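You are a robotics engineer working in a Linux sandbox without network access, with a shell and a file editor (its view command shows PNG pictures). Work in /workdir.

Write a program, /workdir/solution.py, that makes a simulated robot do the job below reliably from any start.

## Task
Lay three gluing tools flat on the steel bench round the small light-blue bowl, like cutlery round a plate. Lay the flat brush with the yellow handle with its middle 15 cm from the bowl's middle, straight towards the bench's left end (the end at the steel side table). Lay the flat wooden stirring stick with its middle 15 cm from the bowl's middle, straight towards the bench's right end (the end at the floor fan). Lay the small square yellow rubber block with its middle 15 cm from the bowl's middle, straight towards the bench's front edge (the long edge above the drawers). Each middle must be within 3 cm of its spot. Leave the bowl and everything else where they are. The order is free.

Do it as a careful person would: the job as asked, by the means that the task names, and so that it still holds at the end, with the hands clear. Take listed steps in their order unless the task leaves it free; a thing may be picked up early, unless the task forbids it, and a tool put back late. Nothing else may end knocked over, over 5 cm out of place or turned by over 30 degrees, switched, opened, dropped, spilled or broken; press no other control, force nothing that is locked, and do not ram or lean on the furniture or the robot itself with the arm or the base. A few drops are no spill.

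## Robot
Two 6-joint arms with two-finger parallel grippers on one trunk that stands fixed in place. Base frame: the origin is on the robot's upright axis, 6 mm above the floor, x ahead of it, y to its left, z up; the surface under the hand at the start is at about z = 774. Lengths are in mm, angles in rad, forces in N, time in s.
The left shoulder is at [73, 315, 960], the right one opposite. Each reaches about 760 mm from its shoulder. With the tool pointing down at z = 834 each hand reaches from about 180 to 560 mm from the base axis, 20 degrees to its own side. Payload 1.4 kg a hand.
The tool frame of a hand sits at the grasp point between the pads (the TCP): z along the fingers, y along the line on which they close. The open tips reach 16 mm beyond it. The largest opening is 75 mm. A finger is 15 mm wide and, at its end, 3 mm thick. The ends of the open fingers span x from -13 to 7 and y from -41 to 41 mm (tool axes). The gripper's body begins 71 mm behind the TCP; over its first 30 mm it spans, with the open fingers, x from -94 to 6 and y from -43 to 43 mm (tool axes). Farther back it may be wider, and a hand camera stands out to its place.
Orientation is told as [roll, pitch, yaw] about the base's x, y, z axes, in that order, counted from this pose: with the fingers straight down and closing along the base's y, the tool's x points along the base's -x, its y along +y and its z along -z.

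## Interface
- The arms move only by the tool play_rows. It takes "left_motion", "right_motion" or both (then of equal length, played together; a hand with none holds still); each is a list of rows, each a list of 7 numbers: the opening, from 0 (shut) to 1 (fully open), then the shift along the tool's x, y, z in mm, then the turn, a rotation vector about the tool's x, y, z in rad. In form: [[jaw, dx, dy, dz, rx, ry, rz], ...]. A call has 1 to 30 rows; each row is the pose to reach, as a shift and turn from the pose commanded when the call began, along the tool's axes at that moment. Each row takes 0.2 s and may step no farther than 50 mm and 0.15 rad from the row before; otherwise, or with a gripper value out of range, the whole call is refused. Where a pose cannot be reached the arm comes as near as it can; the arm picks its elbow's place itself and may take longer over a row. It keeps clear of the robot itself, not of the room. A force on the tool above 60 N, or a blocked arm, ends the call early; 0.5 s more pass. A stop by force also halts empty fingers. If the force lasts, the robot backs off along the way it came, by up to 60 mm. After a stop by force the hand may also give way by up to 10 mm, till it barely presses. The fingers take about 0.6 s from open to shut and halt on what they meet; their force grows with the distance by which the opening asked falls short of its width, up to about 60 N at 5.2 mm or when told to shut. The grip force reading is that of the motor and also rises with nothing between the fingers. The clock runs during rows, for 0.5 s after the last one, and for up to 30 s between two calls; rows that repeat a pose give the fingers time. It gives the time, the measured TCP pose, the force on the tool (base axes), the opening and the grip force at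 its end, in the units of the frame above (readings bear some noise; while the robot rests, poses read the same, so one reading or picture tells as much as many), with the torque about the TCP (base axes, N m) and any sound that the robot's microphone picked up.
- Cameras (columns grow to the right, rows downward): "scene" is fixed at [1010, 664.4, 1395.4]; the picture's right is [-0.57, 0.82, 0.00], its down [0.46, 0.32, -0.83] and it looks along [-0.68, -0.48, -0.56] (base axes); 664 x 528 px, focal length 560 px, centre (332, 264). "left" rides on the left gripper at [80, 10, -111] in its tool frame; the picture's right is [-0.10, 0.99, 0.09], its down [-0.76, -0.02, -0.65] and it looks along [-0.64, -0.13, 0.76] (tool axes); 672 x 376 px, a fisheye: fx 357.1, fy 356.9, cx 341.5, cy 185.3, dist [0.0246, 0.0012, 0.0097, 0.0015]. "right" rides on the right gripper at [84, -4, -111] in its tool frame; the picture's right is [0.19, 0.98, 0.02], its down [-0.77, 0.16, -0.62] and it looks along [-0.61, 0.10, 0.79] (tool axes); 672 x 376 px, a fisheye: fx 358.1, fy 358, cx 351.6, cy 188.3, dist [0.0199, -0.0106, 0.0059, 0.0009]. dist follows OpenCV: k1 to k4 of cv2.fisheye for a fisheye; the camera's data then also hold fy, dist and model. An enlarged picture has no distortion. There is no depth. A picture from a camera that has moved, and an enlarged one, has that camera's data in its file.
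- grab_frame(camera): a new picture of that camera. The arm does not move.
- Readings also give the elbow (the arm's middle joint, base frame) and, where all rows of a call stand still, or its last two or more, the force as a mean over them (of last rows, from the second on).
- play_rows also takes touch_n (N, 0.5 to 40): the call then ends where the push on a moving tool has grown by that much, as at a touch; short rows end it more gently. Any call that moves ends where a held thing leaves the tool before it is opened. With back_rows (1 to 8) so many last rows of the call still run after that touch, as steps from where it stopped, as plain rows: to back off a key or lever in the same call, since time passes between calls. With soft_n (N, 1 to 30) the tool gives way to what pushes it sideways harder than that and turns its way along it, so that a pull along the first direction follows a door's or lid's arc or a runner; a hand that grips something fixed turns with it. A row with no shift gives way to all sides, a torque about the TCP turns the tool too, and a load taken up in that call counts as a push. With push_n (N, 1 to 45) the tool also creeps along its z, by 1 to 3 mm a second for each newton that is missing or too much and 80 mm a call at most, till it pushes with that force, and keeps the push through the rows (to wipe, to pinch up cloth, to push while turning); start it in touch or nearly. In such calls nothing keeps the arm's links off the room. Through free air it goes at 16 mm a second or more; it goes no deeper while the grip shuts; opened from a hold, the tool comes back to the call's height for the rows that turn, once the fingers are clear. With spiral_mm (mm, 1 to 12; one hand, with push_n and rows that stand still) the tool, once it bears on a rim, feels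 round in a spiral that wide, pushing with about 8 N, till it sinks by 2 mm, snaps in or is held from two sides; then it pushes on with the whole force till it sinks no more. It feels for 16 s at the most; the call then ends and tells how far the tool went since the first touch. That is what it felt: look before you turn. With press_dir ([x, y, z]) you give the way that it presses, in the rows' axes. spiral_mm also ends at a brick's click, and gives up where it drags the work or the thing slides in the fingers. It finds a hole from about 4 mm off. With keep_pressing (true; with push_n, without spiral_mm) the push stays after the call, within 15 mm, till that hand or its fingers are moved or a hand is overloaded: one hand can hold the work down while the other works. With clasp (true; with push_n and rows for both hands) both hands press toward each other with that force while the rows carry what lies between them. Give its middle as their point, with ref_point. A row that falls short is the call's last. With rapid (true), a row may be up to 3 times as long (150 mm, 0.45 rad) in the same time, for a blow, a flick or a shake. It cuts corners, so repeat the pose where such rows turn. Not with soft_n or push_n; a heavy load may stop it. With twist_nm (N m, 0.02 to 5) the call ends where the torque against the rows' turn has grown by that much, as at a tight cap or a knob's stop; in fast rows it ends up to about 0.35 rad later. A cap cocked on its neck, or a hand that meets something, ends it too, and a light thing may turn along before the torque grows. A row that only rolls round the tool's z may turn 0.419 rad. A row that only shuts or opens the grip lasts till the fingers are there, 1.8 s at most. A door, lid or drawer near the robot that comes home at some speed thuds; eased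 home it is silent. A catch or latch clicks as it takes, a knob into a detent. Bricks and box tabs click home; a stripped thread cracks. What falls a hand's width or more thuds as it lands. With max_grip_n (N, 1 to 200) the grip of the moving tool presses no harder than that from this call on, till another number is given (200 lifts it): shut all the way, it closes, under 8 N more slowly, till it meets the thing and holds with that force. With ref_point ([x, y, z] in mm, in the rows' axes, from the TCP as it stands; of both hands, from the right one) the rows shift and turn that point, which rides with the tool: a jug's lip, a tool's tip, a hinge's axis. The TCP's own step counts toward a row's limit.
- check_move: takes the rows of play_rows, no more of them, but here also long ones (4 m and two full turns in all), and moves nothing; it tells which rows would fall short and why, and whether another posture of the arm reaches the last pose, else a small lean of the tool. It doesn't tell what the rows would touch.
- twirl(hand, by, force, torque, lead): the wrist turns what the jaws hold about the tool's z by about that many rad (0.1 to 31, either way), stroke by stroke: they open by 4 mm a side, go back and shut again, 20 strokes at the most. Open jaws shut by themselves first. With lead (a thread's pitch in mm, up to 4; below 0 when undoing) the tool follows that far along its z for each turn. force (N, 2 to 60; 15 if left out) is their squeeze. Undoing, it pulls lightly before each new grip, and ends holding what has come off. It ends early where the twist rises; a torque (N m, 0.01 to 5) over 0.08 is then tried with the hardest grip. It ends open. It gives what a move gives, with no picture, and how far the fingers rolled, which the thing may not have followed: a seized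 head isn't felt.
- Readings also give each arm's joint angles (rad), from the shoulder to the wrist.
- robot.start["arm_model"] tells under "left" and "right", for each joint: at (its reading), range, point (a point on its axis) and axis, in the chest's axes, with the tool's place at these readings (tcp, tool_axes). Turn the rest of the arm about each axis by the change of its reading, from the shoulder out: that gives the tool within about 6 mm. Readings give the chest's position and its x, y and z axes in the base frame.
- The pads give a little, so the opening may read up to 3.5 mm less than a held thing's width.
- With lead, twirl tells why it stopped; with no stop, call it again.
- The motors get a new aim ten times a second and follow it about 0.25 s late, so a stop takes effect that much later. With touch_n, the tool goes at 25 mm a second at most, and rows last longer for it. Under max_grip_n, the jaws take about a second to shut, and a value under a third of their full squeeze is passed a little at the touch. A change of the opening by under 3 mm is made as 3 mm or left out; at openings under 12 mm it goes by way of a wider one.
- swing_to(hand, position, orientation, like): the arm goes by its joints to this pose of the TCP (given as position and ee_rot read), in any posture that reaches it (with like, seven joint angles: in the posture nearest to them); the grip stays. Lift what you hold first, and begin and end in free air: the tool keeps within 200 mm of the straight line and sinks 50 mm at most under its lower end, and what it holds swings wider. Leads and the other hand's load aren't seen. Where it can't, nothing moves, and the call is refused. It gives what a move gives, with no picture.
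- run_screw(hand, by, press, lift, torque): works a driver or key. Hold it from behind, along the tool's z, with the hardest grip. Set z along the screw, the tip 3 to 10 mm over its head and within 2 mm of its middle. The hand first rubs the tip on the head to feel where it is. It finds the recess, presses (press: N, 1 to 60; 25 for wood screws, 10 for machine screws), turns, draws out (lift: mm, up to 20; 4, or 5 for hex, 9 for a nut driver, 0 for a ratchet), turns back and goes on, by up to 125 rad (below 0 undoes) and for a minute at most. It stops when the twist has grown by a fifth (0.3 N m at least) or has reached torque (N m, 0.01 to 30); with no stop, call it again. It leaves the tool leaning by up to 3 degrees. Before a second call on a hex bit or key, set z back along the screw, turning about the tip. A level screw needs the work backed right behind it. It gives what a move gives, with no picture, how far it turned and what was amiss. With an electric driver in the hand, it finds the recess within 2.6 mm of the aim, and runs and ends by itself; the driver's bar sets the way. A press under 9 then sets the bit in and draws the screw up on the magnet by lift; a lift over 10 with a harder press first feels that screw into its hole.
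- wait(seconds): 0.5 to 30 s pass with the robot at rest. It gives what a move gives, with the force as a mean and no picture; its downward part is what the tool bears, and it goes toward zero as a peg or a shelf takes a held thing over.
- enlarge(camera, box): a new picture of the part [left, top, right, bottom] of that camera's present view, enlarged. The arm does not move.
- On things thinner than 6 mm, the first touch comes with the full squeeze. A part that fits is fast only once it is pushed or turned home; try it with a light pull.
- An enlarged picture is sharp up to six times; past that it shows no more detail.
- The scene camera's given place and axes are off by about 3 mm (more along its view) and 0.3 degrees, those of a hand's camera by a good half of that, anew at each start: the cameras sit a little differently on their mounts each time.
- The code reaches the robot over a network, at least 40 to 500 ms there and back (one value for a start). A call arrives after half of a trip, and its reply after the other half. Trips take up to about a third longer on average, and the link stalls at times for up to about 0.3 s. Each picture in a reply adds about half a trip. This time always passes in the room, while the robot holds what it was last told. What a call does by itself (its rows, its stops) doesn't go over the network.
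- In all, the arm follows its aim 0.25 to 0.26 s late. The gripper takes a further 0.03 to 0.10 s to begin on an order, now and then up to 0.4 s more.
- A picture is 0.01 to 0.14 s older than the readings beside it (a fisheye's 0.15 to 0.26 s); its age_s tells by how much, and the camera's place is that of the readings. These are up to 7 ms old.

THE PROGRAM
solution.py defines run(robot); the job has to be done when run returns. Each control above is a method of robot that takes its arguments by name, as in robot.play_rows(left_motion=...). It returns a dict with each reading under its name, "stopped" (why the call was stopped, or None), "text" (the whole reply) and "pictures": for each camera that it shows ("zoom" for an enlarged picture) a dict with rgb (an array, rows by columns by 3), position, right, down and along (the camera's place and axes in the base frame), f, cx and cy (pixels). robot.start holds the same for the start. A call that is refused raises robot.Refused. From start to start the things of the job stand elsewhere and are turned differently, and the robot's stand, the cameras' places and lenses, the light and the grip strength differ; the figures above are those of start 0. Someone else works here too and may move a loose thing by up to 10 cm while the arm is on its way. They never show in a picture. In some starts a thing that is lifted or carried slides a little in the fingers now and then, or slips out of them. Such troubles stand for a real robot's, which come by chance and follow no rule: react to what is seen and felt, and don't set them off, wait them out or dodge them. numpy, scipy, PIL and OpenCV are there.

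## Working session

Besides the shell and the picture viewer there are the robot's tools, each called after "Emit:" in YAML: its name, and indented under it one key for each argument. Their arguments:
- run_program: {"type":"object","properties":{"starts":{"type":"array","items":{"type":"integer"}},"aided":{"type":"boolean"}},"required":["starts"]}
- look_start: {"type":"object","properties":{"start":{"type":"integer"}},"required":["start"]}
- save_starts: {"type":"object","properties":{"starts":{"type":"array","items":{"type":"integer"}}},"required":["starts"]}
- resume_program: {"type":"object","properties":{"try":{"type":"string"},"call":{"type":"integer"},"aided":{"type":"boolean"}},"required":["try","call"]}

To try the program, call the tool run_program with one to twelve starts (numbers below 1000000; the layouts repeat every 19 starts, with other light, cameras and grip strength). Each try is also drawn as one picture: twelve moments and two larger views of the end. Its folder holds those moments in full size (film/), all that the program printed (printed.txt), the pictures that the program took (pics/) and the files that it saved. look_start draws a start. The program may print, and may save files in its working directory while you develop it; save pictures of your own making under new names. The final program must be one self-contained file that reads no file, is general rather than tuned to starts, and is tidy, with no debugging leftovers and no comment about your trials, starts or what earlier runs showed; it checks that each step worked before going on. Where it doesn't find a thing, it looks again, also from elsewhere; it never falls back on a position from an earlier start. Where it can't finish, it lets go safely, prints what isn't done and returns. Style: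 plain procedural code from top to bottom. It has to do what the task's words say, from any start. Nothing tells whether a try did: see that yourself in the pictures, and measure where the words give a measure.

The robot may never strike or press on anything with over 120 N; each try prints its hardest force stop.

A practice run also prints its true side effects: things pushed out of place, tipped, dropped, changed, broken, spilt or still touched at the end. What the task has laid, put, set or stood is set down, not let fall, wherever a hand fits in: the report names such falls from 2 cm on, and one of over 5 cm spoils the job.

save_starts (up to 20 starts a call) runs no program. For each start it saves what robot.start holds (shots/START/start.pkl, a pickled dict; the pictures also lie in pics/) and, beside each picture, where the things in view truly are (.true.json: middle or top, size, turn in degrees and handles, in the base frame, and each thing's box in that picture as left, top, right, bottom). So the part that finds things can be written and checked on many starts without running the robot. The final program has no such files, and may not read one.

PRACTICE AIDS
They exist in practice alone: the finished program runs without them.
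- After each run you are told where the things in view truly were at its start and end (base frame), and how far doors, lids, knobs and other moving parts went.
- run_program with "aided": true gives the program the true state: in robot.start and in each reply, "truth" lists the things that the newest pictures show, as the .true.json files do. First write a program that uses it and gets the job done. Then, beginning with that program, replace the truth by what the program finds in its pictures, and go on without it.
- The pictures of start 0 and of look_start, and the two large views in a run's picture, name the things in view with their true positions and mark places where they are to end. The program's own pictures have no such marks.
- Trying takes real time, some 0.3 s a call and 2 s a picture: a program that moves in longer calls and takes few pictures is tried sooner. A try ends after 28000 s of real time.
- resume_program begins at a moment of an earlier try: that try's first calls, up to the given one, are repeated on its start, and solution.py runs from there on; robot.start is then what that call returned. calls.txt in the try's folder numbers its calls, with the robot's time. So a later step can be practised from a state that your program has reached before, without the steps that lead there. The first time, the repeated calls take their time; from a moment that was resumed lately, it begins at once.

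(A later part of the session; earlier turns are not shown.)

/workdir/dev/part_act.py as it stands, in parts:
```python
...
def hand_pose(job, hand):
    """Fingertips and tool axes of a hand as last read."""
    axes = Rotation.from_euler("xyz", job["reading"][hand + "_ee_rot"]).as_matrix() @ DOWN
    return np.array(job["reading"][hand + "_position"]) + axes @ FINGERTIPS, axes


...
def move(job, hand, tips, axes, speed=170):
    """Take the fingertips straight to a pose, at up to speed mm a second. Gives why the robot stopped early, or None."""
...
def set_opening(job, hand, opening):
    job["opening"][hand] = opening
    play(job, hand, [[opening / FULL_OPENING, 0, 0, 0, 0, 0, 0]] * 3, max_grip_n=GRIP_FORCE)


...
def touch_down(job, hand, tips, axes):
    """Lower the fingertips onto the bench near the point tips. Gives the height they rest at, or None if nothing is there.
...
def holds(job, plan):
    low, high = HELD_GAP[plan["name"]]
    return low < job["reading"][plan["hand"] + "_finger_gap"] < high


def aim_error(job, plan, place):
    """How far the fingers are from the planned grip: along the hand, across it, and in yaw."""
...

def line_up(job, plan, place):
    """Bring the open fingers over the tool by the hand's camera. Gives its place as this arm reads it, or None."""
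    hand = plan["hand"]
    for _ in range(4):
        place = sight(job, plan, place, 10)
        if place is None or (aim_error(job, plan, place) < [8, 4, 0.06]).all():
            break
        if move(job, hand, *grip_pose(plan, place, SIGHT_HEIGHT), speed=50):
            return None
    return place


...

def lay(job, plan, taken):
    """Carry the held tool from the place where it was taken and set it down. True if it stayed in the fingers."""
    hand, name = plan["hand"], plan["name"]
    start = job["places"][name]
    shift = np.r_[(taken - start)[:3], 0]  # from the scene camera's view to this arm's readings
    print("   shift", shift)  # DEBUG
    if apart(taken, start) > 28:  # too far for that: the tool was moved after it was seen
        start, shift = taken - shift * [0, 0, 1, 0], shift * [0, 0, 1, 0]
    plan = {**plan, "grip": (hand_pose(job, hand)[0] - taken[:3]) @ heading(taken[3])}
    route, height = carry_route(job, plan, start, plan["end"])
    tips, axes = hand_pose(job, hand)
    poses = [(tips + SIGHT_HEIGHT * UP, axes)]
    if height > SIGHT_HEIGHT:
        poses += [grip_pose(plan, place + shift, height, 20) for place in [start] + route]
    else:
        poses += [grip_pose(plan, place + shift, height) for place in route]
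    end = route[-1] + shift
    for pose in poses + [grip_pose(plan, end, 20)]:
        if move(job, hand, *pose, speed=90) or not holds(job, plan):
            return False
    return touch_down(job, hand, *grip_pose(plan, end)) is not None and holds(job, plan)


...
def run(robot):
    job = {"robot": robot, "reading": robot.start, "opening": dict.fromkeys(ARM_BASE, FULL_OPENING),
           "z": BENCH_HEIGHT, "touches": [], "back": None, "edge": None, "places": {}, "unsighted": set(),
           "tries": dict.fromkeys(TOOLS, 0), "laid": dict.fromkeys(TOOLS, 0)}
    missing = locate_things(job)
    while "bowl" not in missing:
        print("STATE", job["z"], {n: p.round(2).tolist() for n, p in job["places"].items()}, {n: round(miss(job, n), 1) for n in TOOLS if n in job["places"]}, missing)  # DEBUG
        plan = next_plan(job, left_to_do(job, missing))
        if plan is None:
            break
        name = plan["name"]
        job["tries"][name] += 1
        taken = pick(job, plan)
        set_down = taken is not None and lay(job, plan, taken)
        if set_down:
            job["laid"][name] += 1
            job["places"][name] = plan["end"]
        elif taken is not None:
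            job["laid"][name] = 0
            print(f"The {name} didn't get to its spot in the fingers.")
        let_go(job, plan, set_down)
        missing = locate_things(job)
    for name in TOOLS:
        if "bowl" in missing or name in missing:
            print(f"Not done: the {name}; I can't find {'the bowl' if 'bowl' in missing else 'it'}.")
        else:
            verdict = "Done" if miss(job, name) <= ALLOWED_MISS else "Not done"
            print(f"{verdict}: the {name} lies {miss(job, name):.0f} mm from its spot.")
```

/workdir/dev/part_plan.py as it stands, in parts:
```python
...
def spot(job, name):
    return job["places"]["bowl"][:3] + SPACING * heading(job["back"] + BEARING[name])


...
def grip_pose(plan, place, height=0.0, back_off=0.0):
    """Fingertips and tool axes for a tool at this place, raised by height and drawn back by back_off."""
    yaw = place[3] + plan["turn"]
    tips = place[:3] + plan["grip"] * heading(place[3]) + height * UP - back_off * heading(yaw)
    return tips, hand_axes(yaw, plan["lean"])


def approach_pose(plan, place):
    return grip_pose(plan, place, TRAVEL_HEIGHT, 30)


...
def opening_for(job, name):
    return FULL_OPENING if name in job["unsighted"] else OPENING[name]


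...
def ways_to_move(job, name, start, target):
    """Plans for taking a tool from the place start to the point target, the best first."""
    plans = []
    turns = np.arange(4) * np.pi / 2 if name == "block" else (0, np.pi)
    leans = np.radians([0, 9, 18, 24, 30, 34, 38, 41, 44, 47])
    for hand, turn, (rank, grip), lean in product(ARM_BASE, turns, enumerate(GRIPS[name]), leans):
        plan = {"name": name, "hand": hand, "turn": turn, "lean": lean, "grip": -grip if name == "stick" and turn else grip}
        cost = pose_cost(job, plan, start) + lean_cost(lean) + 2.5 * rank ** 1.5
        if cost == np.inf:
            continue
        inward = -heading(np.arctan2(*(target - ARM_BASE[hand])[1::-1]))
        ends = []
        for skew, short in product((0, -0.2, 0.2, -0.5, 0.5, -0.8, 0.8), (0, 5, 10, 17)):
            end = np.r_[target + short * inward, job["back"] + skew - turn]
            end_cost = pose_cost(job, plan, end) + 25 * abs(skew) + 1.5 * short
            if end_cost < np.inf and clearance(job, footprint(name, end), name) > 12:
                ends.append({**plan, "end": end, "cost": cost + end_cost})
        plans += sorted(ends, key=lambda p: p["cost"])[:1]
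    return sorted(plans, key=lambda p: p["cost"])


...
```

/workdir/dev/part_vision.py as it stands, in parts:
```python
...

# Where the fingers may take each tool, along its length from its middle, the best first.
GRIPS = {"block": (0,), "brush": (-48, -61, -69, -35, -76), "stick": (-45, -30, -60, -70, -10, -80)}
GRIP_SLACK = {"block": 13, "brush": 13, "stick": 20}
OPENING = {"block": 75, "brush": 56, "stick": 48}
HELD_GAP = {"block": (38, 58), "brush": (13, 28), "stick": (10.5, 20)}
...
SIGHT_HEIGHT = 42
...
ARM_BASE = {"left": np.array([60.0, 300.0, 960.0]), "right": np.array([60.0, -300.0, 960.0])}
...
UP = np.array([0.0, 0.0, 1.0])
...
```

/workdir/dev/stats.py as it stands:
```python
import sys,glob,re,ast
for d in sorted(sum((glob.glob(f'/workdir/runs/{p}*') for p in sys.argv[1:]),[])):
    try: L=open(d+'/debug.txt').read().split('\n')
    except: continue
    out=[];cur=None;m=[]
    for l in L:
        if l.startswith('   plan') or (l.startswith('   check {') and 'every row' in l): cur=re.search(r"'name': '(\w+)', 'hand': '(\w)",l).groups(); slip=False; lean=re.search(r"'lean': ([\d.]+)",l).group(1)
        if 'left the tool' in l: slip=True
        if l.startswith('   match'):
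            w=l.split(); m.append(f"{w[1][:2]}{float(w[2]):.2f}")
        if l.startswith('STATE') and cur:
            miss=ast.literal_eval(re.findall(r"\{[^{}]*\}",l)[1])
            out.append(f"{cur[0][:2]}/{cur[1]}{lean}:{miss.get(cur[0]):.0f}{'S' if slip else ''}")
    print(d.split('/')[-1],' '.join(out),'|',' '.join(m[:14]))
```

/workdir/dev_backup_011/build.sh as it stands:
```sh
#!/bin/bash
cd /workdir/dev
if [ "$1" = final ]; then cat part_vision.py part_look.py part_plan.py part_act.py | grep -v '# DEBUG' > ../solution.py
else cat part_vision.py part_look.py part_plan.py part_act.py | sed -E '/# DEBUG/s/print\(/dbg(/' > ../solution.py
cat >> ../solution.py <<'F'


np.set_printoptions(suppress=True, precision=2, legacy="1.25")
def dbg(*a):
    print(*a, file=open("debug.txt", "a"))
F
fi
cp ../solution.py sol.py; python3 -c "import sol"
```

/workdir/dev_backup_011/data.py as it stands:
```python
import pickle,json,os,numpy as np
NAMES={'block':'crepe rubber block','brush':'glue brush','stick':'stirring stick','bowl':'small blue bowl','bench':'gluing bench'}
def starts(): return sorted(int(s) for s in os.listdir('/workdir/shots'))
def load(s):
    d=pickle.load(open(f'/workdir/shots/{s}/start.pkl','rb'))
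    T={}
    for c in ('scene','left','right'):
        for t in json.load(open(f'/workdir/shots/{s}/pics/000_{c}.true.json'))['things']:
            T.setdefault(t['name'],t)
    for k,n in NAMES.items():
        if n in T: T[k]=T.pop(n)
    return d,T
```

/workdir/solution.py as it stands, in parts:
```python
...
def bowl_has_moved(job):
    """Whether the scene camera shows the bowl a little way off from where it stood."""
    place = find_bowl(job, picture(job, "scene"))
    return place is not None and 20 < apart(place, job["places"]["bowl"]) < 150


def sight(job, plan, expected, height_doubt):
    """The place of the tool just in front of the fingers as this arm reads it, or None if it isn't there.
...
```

Emit:
run_program:
  starts: [2001,2002,2005,2008,2009,2016,2018,2019]

```text
start 2001: the program ran to its end; ended at 203 s after 143 calls; force stops 0; side effects: none; picture: runs/014_start2001/film.png
truly, at the start (base frame, mm): glue brush middle [617.0, -360.0, 793.0], turned -49.0 degrees; gluing bench middle [462.0, -969.0, 397.0], turned -134.0 degrees; stirring stick middle [197.0, -755.0, 791.0], turned -60.0 degrees; crepe rubber block middle [434.0, -302.0, 799.0], turned 119.0 degrees; small blue bowl middle [493.0, -609.0, 812.0], turned -134.0 degrees
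truly, at the end (base frame, mm): glue brush middle [597.0, -502.0, 793.0], turned -47.0 degrees; gluing bench middle [462.0, -969.0, 397.0], turned -134.0 degrees; stirring stick middle [396.0, -721.0, 791.0], turned -48.0 degrees; crepe rubber block middle [379.0, -500.0, 799.0], turned 42.0 degrees; small blue bowl middle [493.0, -609.0, 812.0], turned -134.0 degrees
FAKE block [33.  1.  0.]
FAKE brush [-17.  27.   0.]
FAKE stick [ 58. -70.   0.]
Done: the block lies 8 mm from its spot.
Done: the brush lies 5 mm from its spot.
Done: the stick lies 7 mm from its spot.

start 2002: the program ran to its end; ended at 192 s after 141 calls; force stops 0; side effects: none; picture: runs/014_start2002/film.png
truly, at the start (base frame, mm): glue brush middle [247.0, 719.0, 789.0], turned 68.0 degrees; gluing bench middle [883.0, 516.0, 393.0], turned -49.0 degrees; stirring stick middle [628.0, 112.0, 787.0], turned 34.0 degrees; crepe rubber block middle [267.0, 610.0, 796.0], turned 75.0 degrees; open upper on the side table middle [38.0, 959.0, 804.0]
truly, at the end (base frame, mm): glue brush middle [413.0, 699.0, 789.0], turned 41.0 degrees; gluing bench middle [883.0, 516.0, 393.0], turned -49.0 degrees; stirring stick middle [612.0, 467.0, 787.0], turned 41.0 degrees; crepe rubber block middle [393.0, 479.0, 796.0], turned 40.0 degrees; small blue bowl middle [510.0, 582.0, 808.0], turned -49.0 degrees
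truly, parts that move: top drawer slides from 0 (shut) to 360 (open) mm: 0 at the start, 0 to 0 on the way, 0 at the end; middle drawer slides from 0 (shut) to 360 (open) mm: 0 at the start, 0 to 0 on the way, 0 at the end
FAKE block [  3. -67.   0.]
FAKE brush [-20.  26.   0.]
FAKE stick [ 29. -44.   0.]
Done: the block lies 4 mm from its spot.
Done: the brush lies 8 mm from its spot.
Done: the stick lies 6 mm from its spot.

start 2005: the program ran to its end; ended at 229 s after 200 calls; force stops 0; side effects: none; picture: runs/014_start2005/film.png
truly, at the start (base frame, mm): glue brush middle [537.0, 370.0, 777.0], turned -2.0 degrees; gluing bench middle [825.0, -205.0, 381.0], turned -89.0 degrees; stirring stick middle [474.0, -310.0, 775.0], turned -38.0 degrees; crepe rubber block middle [332.0, 309.0, 783.0], turned 81.0 degrees; open upper on the side table middle [467.0, 679.0, 791.0]; small blue bowl middle [554.0, 91.0, 796.0], turned -89.0 degrees
truly, at the end (base frame, mm): glue brush middle [559.0, 244.0, 777.0], turned 5.0 degrees; gluing bench middle [825.0, -205.0, 381.0], turned -89.0 degrees; stirring stick middle [557.0, -47.0, 775.0], turned -1.0 degrees; crepe rubber block middle [412.0, 91.0, 783.0], turned 94.0 degrees; small blue bowl middle [554.0, 91.0, 796.0], turned -89.0 degrees
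truly, parts that move: top drawer slides from 0 (shut) to 360 (open) mm: 0 at the start, 0 to 0 on the way, 0 at the end; middle drawer slides from 0 (shut) to 360 (open) mm: 0 at the start, 0 to 0 on the way, 0 at the end
FAKE block [ 46. -37.   0.]
FAKE brush [-34. -71.   0.]
The brush doesn't show where it was seen.
FAKE bowl [-51. -10.   0.]
The way to the brush is not as planned.
FAKE stick [-29. -19.   0.]
The stick didn't come between the fingers.
Done: the block lies 7 mm from its spot.
Done: the brush lies 2 mm from its spot.
Done: the stick lies 12 mm from its spot.

start 2008: the program ran to its end; ended at 140 s after 113 calls; force stops 0; side effects: none; picture: runs/014_start2008/film.png
truly, at the start (base frame, mm): glue brush middle [376.0, 127.0, 778.0], turned 17.0 degrees; gluing bench middle [768.0, -259.0, 382.0], turned -93.0 degrees; stirring stick middle [420.0, -370.0, 776.0], turned -18.0 degrees; crepe rubber block middle [331.0, 20.0, 784.0], turned -54.0 degrees; small blue bowl middle [527.0, -69.0, 797.0], turned -93.0 degrees
truly, at the end (base frame, mm): glue brush middle [539.0, 85.0, 778.0], turned -1.0 degrees; gluing bench middle [768.0, -259.0, 382.0], turned -93.0 degrees; stirring stick middle [534.0, -212.0, 776.0], turned -2.0 degrees; crepe rubber block middle [380.0, -54.0, 784.0], turned -91.0 degrees; small blue bowl middle [527.0, -69.0, 797.0], turned -93.0 degrees; screw cap middle [638.0, -454.0, 975.0], turned 21.0 degrees; bottle of glue middle [638.0, -454.0, 876.0], turned 21.0 degrees; blue foam offcut middle [533.0, -524.0, 774.0]
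truly, parts that move: top drawer slides from 0 (shut) to 360 (open) mm: 0 at the start, 0 to 0 on the way, 0 at the end
FAKE block [-34.  46.   0.]
FAKE brush [29. 20.  0.]
FAKE stick [ 64. -22.   0.]
Done: the block lies 11 mm from its spot.
Done: the brush lies 10 mm from its spot.
Done: the stick lies 13 mm from its spot.

start 2009: the program ran to its end; ended at 136 s after 110 calls; force stops 0; side effects: none; picture: runs/014_start2009/film.png
truly, at the start (base frame, mm): glue brush middle [647.0, 232.0, 787.0], turned 8.0 degrees; gluing bench middle [973.0, -366.0, 392.0], turned -94.0 degrees; stirring stick middle [609.0, -373.0, 785.0], turned -24.0 degrees; crepe rubber block middle [596.0, 126.0, 794.0], turned 99.0 degrees; open upper on the side table middle [678.0, 542.0, 802.0]
truly, at the end (base frame, mm): glue brush middle [734.0, 96.0, 787.0], turned -3.0 degrees; gluing bench middle [973.0, -366.0, 392.0], turned -94.0 degrees; stirring stick middle [722.0, -205.0, 785.0], turned -3.0 degrees; crepe rubber block middle [574.0, -43.0, 794.0], turned 76.0 degrees
truly, parts that move: top drawer slides from 0 (shut) to 360 (open) mm: 0 at the start, 0 to 0 on the way, 0 at the end; middle drawer slides from 0 (shut) to 360 (open) mm: 0 at the start, 0 to 0 on the way, 0 at the end
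FAKE block [-13. -33.   0.]
FAKE brush [ 17. -52.   0.]
FAKE stick [-30.  77.   0.]
The stick doesn't show where it was seen.
Done: the block lies 8 mm from its spot.
Done: the brush lies 7 mm from its spot.
Done: the stick lies 2 mm from its spot.

start 2016: the program ran to its end; ended at 196 s after 168 calls; force stops 0; side effects: none; picture: runs/014_start2016/film.png
truly, at the start (base frame, mm): glue brush middle [304.0, 336.0, 779.0], turned 10.0 degrees; gluing bench middle [816.0, -60.0, 383.0], turned -83.0 degrees; stirring stick middle [385.0, -264.0, 777.0], turned 3.0 degrees; crepe rubber block middle [392.0, 278.0, 786.0], turned 89.0 degrees; small blue bowl middle [540.0, 168.0, 798.0], turned -83.0 degrees
truly, at the end (base frame, mm): glue brush middle [526.0, 317.0, 779.0], turned 7.0 degrees; gluing bench middle [816.0, -60.0, 383.0], turned -83.0 degrees; stirring stick middle [562.0, 21.0, 777.0], turned 6.0 degrees; crepe rubber block middle [386.0, 155.0, 786.0], turned 96.0 degrees; small blue bowl middle [540.0, 168.0, 798.0], turned -83.0 degrees
truly, parts that move: top drawer slides from 0 (shut) to 360 (open) mm: 0 at the start, 0 to 0 on the way, 0 at the end; middle drawer slides from 0 (shut) to 360 (open) mm: 0 at the start, 0 to 0 on the way, 0 at the end
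FAKE block [ 71. -60.   0.]
The block doesn't show where it was seen.
FAKE brush [-18.  78.   0.]
The brush doesn't show where it was seen.
FAKE stick [50. -9.  0.]
FAKE bowl [ 37. -17.   0.]
The way to the brush is not as planned.
Done: the block lies 7 mm from its spot.
Done: the brush lies 2 mm from its spot.
Done: the stick lies 2 mm from its spot.

start 2018: the program ran to its end; ended at 300 s after 195 calls; force stops 0; side effects: none; picture: runs/014_start2018/film.png
truly, at the start (base frame, mm): glue brush middle [341.0, 479.0, 782.0], turned -5.0 degrees; gluing bench middle [767.0, -116.0, 386.0], turned -86.0 degrees; stirring stick middle [367.0, -288.0, 780.0], turned -30.0 degrees; crepe rubber block middle [270.0, 231.0, 788.0], turned 110.0 degrees; open upper on the side table middle [358.0, 746.0, 796.0]; small blue bowl middle [536.0, 66.0, 801.0], turned -86.0 degrees
truly, at the end (base frame, mm): glue brush middle [527.0, 217.0, 782.0], turned 10.0 degrees; gluing bench middle [767.0, -116.0, 386.0], turned -86.0 degrees; stirring stick middle [547.0, -83.0, 780.0], turned 5.0 degrees; crepe rubber block middle [389.0, 66.0, 788.0], turned -172.0 degrees; small blue bowl middle [536.0, 66.0, 801.0], turned -86.0 degrees; blue foam offcut middle [565.0, -407.0, 778.0]; bottle of glue middle [695.0, -284.0, 880.0], turned 27.0 degrees; top drawer middle [393.0, -477.0, 645.0], slid to 0.0 (shut 0.0, open 360.0)
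truly, parts that move: top drawer slides from 0 (shut) to 360 (open) mm: 0 at the start, 0 to 0 on the way, 0 at the end; middle drawer slides from 0 (shut) to 360 (open) mm: 0 at the start, 0 to 0 on the way, 0 at the end
FAKE block [32. 86.  0.]
The block doesn't show where it was seen.
FAKE brush [34. 13.  0.]
FAKE bowl [-48.  39.   0.]
The way to the brush is not as planned.
FAKE stick [ 28. -67.   0.]
Done: the block lies 9 mm from its spot.
Done: the brush lies 4 mm from its spot.
Done: the stick lies 2 mm from its spot.

start 2019: the program ran to its end; ended at 163 s after 133 calls; force stops 0; side effects: none; picture: runs/014_start2019/film.png
truly, at the start (base frame, mm): glue brush middle [374.0, 413.0, 781.0], turned 34.0 degrees; gluing bench middle [843.0, -80.0, 385.0], turned -84.0 degrees; stirring stick middle [477.0, -294.0, 779.0], turned -16.0 degrees; crepe rubber block middle [314.0, 135.0, 788.0], turned -9.0 degrees; small blue bowl middle [542.0, 72.0, 800.0], turned -84.0 degrees
truly, at the end (base frame, mm): glue brush middle [526.0, 214.0, 781.0], turned 1.0 degrees; gluing bench middle [843.0, -80.0, 385.0], turned -84.0 degrees; stirring stick middle [562.0, -74.0, 779.0], turned 3.0 degrees; crepe rubber block middle [394.0, 44.0, 788.0], turned 5.0 degrees; small blue bowl middle [542.0, 72.0, 800.0], turned -84.0 degrees; screw cap middle [729.0, -294.0, 979.0], turned -65.0 degrees; blue foam offcut middle [653.0, -380.0, 777.0]
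truly, parts that move: top drawer slides from 0 (shut) to 360 (open) mm: 0 at the start, 0 to 0 on the way, 0 at the end; middle drawer slides from 0 (shut) to 360 (open) mm: 0 at the start, 0 to 0 on the way, 0 at the end
FAKE block [39. 26.  0.]
FAKE brush [-39. -71.   0.]
The brush doesn't show where it was seen.
FAKE bowl [ 79. -17.   0.]
The way to the brush is not as planned.
FAKE stick [ -9. -58.   0.]
The stick doesn't show where it was seen.
Done: the block lies 12 mm from its spot.
Done: the brush lies 7 mm from its spot.
Done: the stick lies 4 mm from its spot.
```

```bash
cd /workdir/dev; python3 stats.py 014; tac ../runs/014_start2005/debug.txt | awk '/plan .*stick/{n++} n==1||(n==2&&/plan/){print} n==2{exit}' | tac | cut -c1-200 | head -70
```

```text
014_start2001 bl/r0.31:27 bl/r0.31:10 br/r0.31:4 st/r0.31:7 | bl0.95 br0.91 br0.71 st0.98 bl0.94 br0.90 br0.67 st0.98 bl0.94 st0.95
014_start2002 bl/l0.16:4 br/l0.31:6 st/l0.66:16 st/l0.42:6 | bl0.95 br0.96 br0.70 st0.97 st0.97 st0.98
014_start2005 bl/l0.31:7 br/l0.31:131 br/l0.31:131 br/l0.31:2 st/r0.31:263 st/r0.31:12 | bl0.92 br0.90 br0.68 st0.98 br0.91 br0.69 st0.98 br0.91 br0.69 st0.97 st0.99
014_start2008 bl/r0.31:10 br/l0.31:11 st/r0.31:13 | bl0.94 br0.96 br0.70 st0.99 br0.97 br0.71 st0.99
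014_start2009 bl/l0.66:7 br/l0.72:6 st/r0.66:199 st/r0.66:2 | bl0.94 br0.93 br0.70 st0.98 st0.98
014_start2016 bl/l0.66:125 bl/l0.31:7 br/l0.0:222 st/r0.42:10 br/l0.0:224 st/r0.52:3 br/l0.0:2 | bl0.93 br0.88 br0.65 st0.98 bl0.94 bl0.94 br0.88 br0.65 st0.91
014_start2018 bl/l0.31:205 bl/l0.31:8 br/l0.31:16 br/l0.31:14 br/l0.31:4 st/r0.31:18 st/r0.31:2 | bl0.94 br0.94 br0.70 st0.99 bl0.93 bl0.93 br0.96 br0.71 st0.98
014_start2019 bl/l0.31:10 br/l0.0:245 br/l0.31:246 br/l0.31:8 st/r0.31:232 st/r0.31:4 | bl0.94 br0.96 br0.74 st0.98 bl0.94 br0.95 br0.74 br0.93 br0.69 st0.98
   plan {'name': 'stick', 'hand': 'right', 'turn': 3.14, 'lean': 0.31, 'grip': 45, 'end': array([557.79, -58.36, 772.13,  -3.13]), 'cost': 7.64}
   check every row is in reach
       111.8 right [ 406.  -262.7  873.1] [0.014, -0.301, -0.983] [-1.7, 0.6, 0.7] 48.1  []
   bowl 0.8975809763324339 [555.96  91.56 772.13   0.65] 0.979236155524103
       114.2 right [ 424.7 -291.1  816.9] [0.012, -0.32, -1.012] [-0.1, -0.2, 1.7] 48.1  []
   near stick 0.933 [  1.63 -13.45  -2.52   0.38   0.02] [0.9  0.74 0.38] 0.15
   near stick 0.918 [  5.12 -11.26  -6.09   0.36   0.02] [0.94 0.78 0.43] 0.15
   near stick 0.923 [  2.53 -12.    -5.72   0.37   0.01] [0.92 0.77 0.41] 0.15
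   near stick 0.91 [  0.03 -12.71  -6.21   0.36   0.03] [0.93 0.79 0.45] 0.15
   aim [ 3.58 10.91  0.39]
       117.4 right [ 431.8 -287.1  813. ] [-0.012, -0.319, -0.63] [2.1, -1.5, 1.5] 48.1  []
   near stick 0.972 [25.19 -0.39  0.27 -0.01  0.05] [0.88 0.71 0.34] 1.0
   near stick 0.972 [ 9.86 -0.47 -6.52 -0.01  0.06] [0.9  0.73 0.37] 1.0
   aim [27.92  4.18  0.  ]
       120.4 right [ 409.5 -265.9  808.6] [-0.014, -0.298, -0.614] [2.4, 0.4, 0.9] 48.1  []
   near stick 0.932 [-22.23  -0.4   -2.12  -0.     0.05] [0.84 0.68 0.32] 1.0
   near stick 0.917 [-29.09  -0.46  -9.07  -0.     0.1 ] [0.88 0.75 0.38] 1.0
   near stick 0.926 [-25.12  -0.5   -7.06   0.     0.1 ] [0.87 0.72 0.36] 1.0
   near stick 0.706 [-52.79   0.17 -15.13   0.01   0.15] [0.88 0.75 0.42] 1.0
   aim [24.88  0.4   0.01]
       123.7 right [ 429.1 -278.7  818. ] [0.009, -0.328, -0.639] [-7.7, -0.4, -0.2] 48.1  []
   near stick 0.966 [24.36  1.7  -0.19 -0.    0.03] [0.89 0.74 0.37] 1.0
   near stick 0.926 [ 2.93  1.75 -9.13 -0.    0.06] [0.92 0.78 0.41] 1.0
   near stick 0.962 [14.02  1.77 -4.61 -0.    0.05] [0.91 0.76 0.39] 1.0
   aim [22.84  2.36  0.  ]
       126.5 right [ 409.4 -268.2  811. ] [-0.005, -0.304, -0.626] [3.8, -0.7, -0.4] 48.1  []
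       128.5 right [ 412.3 -266.1  778.5] [0.012, -0.318, -0.639] [0.4, -1.6, 2.2] 48.1  []
       129.3 right [ 412.4 -266.1  773.5] [0.012, -0.318, -0.639] [0.8, -1.5, 2.4] 48.1  []
       130.1 right [ 412.1 -266.4  769.1] [0.012, -0.318, -0.639] [0.8, -0.1, 2.8] 48.1  []
       130.9 right [ 412.4 -266.4  767.7] [0.012, -0.318, -0.639] [-0.8, 0.3, 4.9] 48.1  []
       131.7 right [ 412.3 -266.2  767.6] [0.012, -0.319, -0.639] [-1.9, -0.6, 11.1] 48.1  []
       132.6 right [ 412.4 -266.3  767.8] [0.011, -0.321, -0.639] [3.6, 0.1, -2.1] 47.9  []
   near stick 0.927 [-25.1   -3.53  -1.4    0.     0.1 ] [0.53 0.37 0.03] 1.0
   near stick 0.892 [-28.08  -3.94  -2.38   0.     0.08] [0.55 0.4  0.07] 1.0
   aim [23.1   1.22  0.01]
       135.8 right [ 408.  -267.   812.2] [-0.004, -0.305, -0.635] [0.4, -0.7, -1.8] 48.1  []
       137.2 right [ 433.3 -278.4  817.6] [0.012, -0.328, -0.635] [-6.4, 0.6, 0.0] 48.1  []
   near stick 0.961 [22.39  3.11  4.42 -0.    0.04] [0.9  0.74 0.37] 1.0
   near stick 0.958 [10.55  3.45 -4.78 -0.    0.03] [0.94 0.78 0.42] 1.0
   aim [23.33  4.57  0.  ]
       140.2 right [ 411.7 -269.8  804.1] [-0.009, -0.3, -0.623] [3.4, 0.3, 0.4] 48.1  []
   near stick 0.925 [-23.56  -1.49   0.54  -0.     0.04] [0.81 0.65 0.3 ] 1.0
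   near stick 0.929 [-27.95  -1.81  -4.76   0.     0.08] [0.86 0.71 0.35] 1.0
   near stick 0.922 [-30.46  -1.92  -6.26   0.     0.1 ] [0.87 0.74 0.38] 1.0
   near stick 0.735 [-54.97  -1.51 -10.79   0.01   0.16] [0.88 0.74 0.39] 1.0
   aim [27.17  2.84  0.01]
       143.2 right [ 436.1 -279.6  814.6] [0.012, -0.332, -0.642] [-2.9, 0.6, -0.2] 48.1  []
   near stick 0.962 [18.29  1.91  3.61 -0.    0.05] [0.91 0.75 0.38] 1.0
   near stick 0.976 [ 8.26  2.17 -4.88 -0.    0.05] [0.94 0.78 0.41] 1.0
   aim [6.57 5.74 0.01]
       145.8 right [ 430.4 -281.8  811.4] [0.002, -0.318, -0.63] [3.5, 0.0, 1.1] 48.1  []
   near stick 0.935 [19.1  -0.63  4.06  0.    0.05] [0.87 0.71 0.34] 1.0
   near stick 0.902 [ 2.73 -0.87 -6.83  0.    0.04] [0.9  0.75 0.39] 1.0
   near stick 0.924 [ 8.55 -0.87 -3.04 -0.    0.04] [0.89 0.73 0.36] 1.0
   aim [22.41  0.2   0.  ]
       148.6 right [ 408.7 -269.5  803.3] [-0.009, -0.299, -0.623] [4.0, 0.5, -1.3] 48.1  []
       150.6 right [ 414.8 -269.1  775.3] [0.007, -0.325, -0.641] [1.1, -0.3, 1.9] 48.1  []
       151.3 right [ 415.2 -268.1  770.2] [0.009, -0.325, -0.641] [-1.6, -1.6, 2.9] 48.1  []
       152.1 right [ 415.5 -268.   767.6] [0.009, -0.325, -0.641] [-0.1, -0.1, 3.6] 48.1  []
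       152.9 right [ 415.5 -268.1  767.6] [0.009, -0.325, -0.641] [-2.4, -0.5, 8.6] 48.1  []
       153.6 right [ 415.6 -268.3  767.6] [0.007, -0.327, -0.641] [-3.0, -0.6, 10.5] 48.1  []
       154.6 right [ 415.6 -268.8  767.4] [0.007, -0.327, -0.641] [1.2, 0.6, 0.2] 47.9  []
   near stick 0.939 [-24.2   -2.71  -1.51   0.     0.08] [0.57 0.42 0.08] 1.0
   near stick 0.889 [-26.58  -2.7   -3.16   0.     0.09] [0.6  0.45 0.11] 1.0
   near stick 0.839 [-30.55  -3.42  -2.89  -0.01   0.12] [0.5  0.42 0.15] 1.0
   aim [21.41  1.21  0.01]
       157.7 right [ 411.2 -268.8  813.3] [-0.007, -0.314, -0.635] [1.6, 0.7, -1.6] 48.1  []
       159.1 right [ 435.9 -279.1  816.8] [0.009, -0.327, -0.639] [-3.3, 0.3, -0.4] 48.1  []
   near stick 0.965 [24.87  2.69  5.7  -0.    0.04] [0.91 0.75 0.38] 1.0
   near stick 0.978 [11.44  3.02 -3.11 -0.    0.05] [0.94 0.78 0.41] 1.0
```

```bash
cd /workdir/dev; python3 - <<'E'
def sub(fn, a, b):
    s = open(fn).read()
    assert s.count(a) == 1, (fn, a, s.count(a))
    open(fn, "w").write(s.replace(a, b))
s=open("part_vision.py").read()
a=s.index("# Where the fingers may take"); b=s.index("OPENING = {")
s=s[:a]+'''# Where the fingers may take each tool, along its length from its middle, the best first, and how far off they may be.
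GRIPS = {"block": ((0, 13),),
         "brush": ((-48, 15), (-61, 13), (-69, 10), (-35, 13), (-76, 7)),
         "stick": ((-45, 20), (-30, 20), (-60, 16), (-70, 12), (-10, 20), (-80, 8))}
'''+s[b:]
open("part_vision.py","w").write(s)
sub("part_plan.py",'''    for hand, turn, (rank, grip), lean in product(ARM_BASE, turns, enumerate(GRIPS[name]), leans):
        plan = {"name": name, "hand": hand, "turn": turn, "lean": lean, "grip": -grip if name == "stick" and turn else grip}
''','''    for hand, turn, (rank, (grip, slack)), lean in product(ARM_BASE, turns, enumerate(GRIPS[name]), leans):
        grip = -grip if name == "stick" and turn else grip
        plan = {"name": name, "hand": hand, "turn": turn, "lean": lean, "grip": grip, "slack": slack}
''')
s=open("part_act.py").read()
a=s.index("def line_up("); b=s.index("def lay(")
s=s[:a]+'''def line_up(job, plan):
    """Bring the open fingers over the tool by the hand's camera. Gives its place as this arm reads it, or None."""
    hand, name = plan["hand"], plan["name"]
    place = job["places"][name]
    job["opening"][hand] = opening_for(job, name)
    if move(job, hand, *approach_pose(plan, place)) or bowl_has_moved(job):
        return None
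    for _ in range(4):
        if move(job, hand, *grip_pose(plan, place, SIGHT_HEIGHT), speed=55):
            return None
        place = sight(job, plan, place, 10)
        if place is None:
            job["unsighted"].add(name)
            return None
        if (aim_error(job, plan, place) < [plan["slack"], 5, 0.07]).all():
            break
    return place


def pick(job, plan):
    """Take the tool. Gives its place as this arm reads it, or None if that failed."""
    hand = plan["hand"]
    place = line_up(job, plan)
    if place is None:
        return None
    for leeway in (1.0, 1.2, 1.4):
        height = touch_down(job, hand, *grip_pose(plan, place))
        if height is None or height > job["z"] + 25:
            return None
        place = sight(job, plan, np.r_[place[:2], height, place[3]], 4)
        if place is None or bowl_has_moved(job):
            return None
        if (aim_error(job, plan, place) < leeway * np.array([plan["slack"], 10, 0.2])).all():
            set_opening(job, hand, 0)
            if not holds(job, plan):
                return None
            job["touches"].append(height)
            return place
        tips, axes = hand_pose(job, hand)
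        if move(job, hand, tips + (SIGHT_HEIGHT + 8) * UP, axes, speed=70) or move(job, hand, *grip_pose(plan, place, SIGHT_HEIGHT), speed=55):
            return None
    return None


'''+s[b:]
open("part_act.py","w").write(s)
sub("part_act.py",'''        elif taken is not None:
            job["laid"][name] = 0
''','''        elif taken is None:
            print(f"I didn't get hold of the {name}.")
        else:
            job["laid"][name] = 0
''')
E
./build.sh; cat > variant_paths.py <<'E'


# EXPERIMENT: force the fallback paths
def variant(job):
    return int(abs(job["robot"].start["pictures"]["scene"]["position"][0]) * 10) % 4
_find_in_scene, _fit_near, _ways_to_move, _aside = find_in_scene, fit_near, ways_to_move, ways_to_set_aside
def find_in_scene(job, scene, name):
    v = variant(job)
    if "said" not in job:
        job["said"] = 1; print("VARIANT", ["hidden when laid", "hidden at first", "hand camera blind", "set aside"][v]); V[0] = v
    if v == 0 and name != "bowl" and job["laid"][name]: return None
    if v == 1 and name != "bowl" and not job["laid"][name]: return None
    return _find_in_scene(job, scene, name)
V = [0, False]
def fit_near(pic, *a):
    return None if V[0] == 2 and "dist" in pic else _fit_near(pic, *a)
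def ways_to_set_aside(job, name):
    V[1] = True; r = _aside(job, name); V[1] = False
    print("ASIDE", name, len(r))
    if not r: job["tries"][name] += 1
    return r or ways_to_move(job, name, job["places"][name], spot(job, name))
def ways_to_move(job, name, start, target):
    return [] if V[0] == 3 and not V[1] and not job["tries"][name] else _ways_to_move(job, name, start, target)
E
cat variant_paths.py >> ../solution.py; python3 - <<'E'
from data import *
for v in range(4):
    print(v,[(s,s%19) for s in starts() if s>33 and int(abs(load(s)[0]['pictures']['scene']['position'][0])*10)%4==v])
E
```

```text
0 [(34, 15), (36, 17), (39, 1), (43, 5), (47, 9), (48, 10), (54, 16), (56, 18), (59, 2), (5003, 6), (5010, 13), (5011, 14), (5019, 3), (900001, 9), (900010, 18), (900015, 4), (900018, 7), (900019, 8)]
1 [(37, 18), (38, 0), (44, 6), (49, 11), (50, 12), (51, 13), (53, 15), (58, 1), (5004, 7), (5005, 8), (5007, 10), (5009, 12), (5016, 0), (5017, 1), (900004, 12), (900007, 15), (900009, 17), (900011, 0), (900013, 2), (900016, 5)]
2 [(40, 2), (42, 4), (46, 8), (52, 14), (57, 0), (5000, 3), (5001, 4), (5008, 11), (5012, 15), (5015, 18), (5018, 2), (900002, 10), (900005, 13), (900017, 6)]
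3 [(35, 16), (41, 3), (45, 7), (55, 17), (5002, 5), (5006, 9), (5013, 16), (5014, 17), (900000, 8), (900003, 11), (900006, 14), (900008, 16), (900012, 1), (900014, 3)]
```

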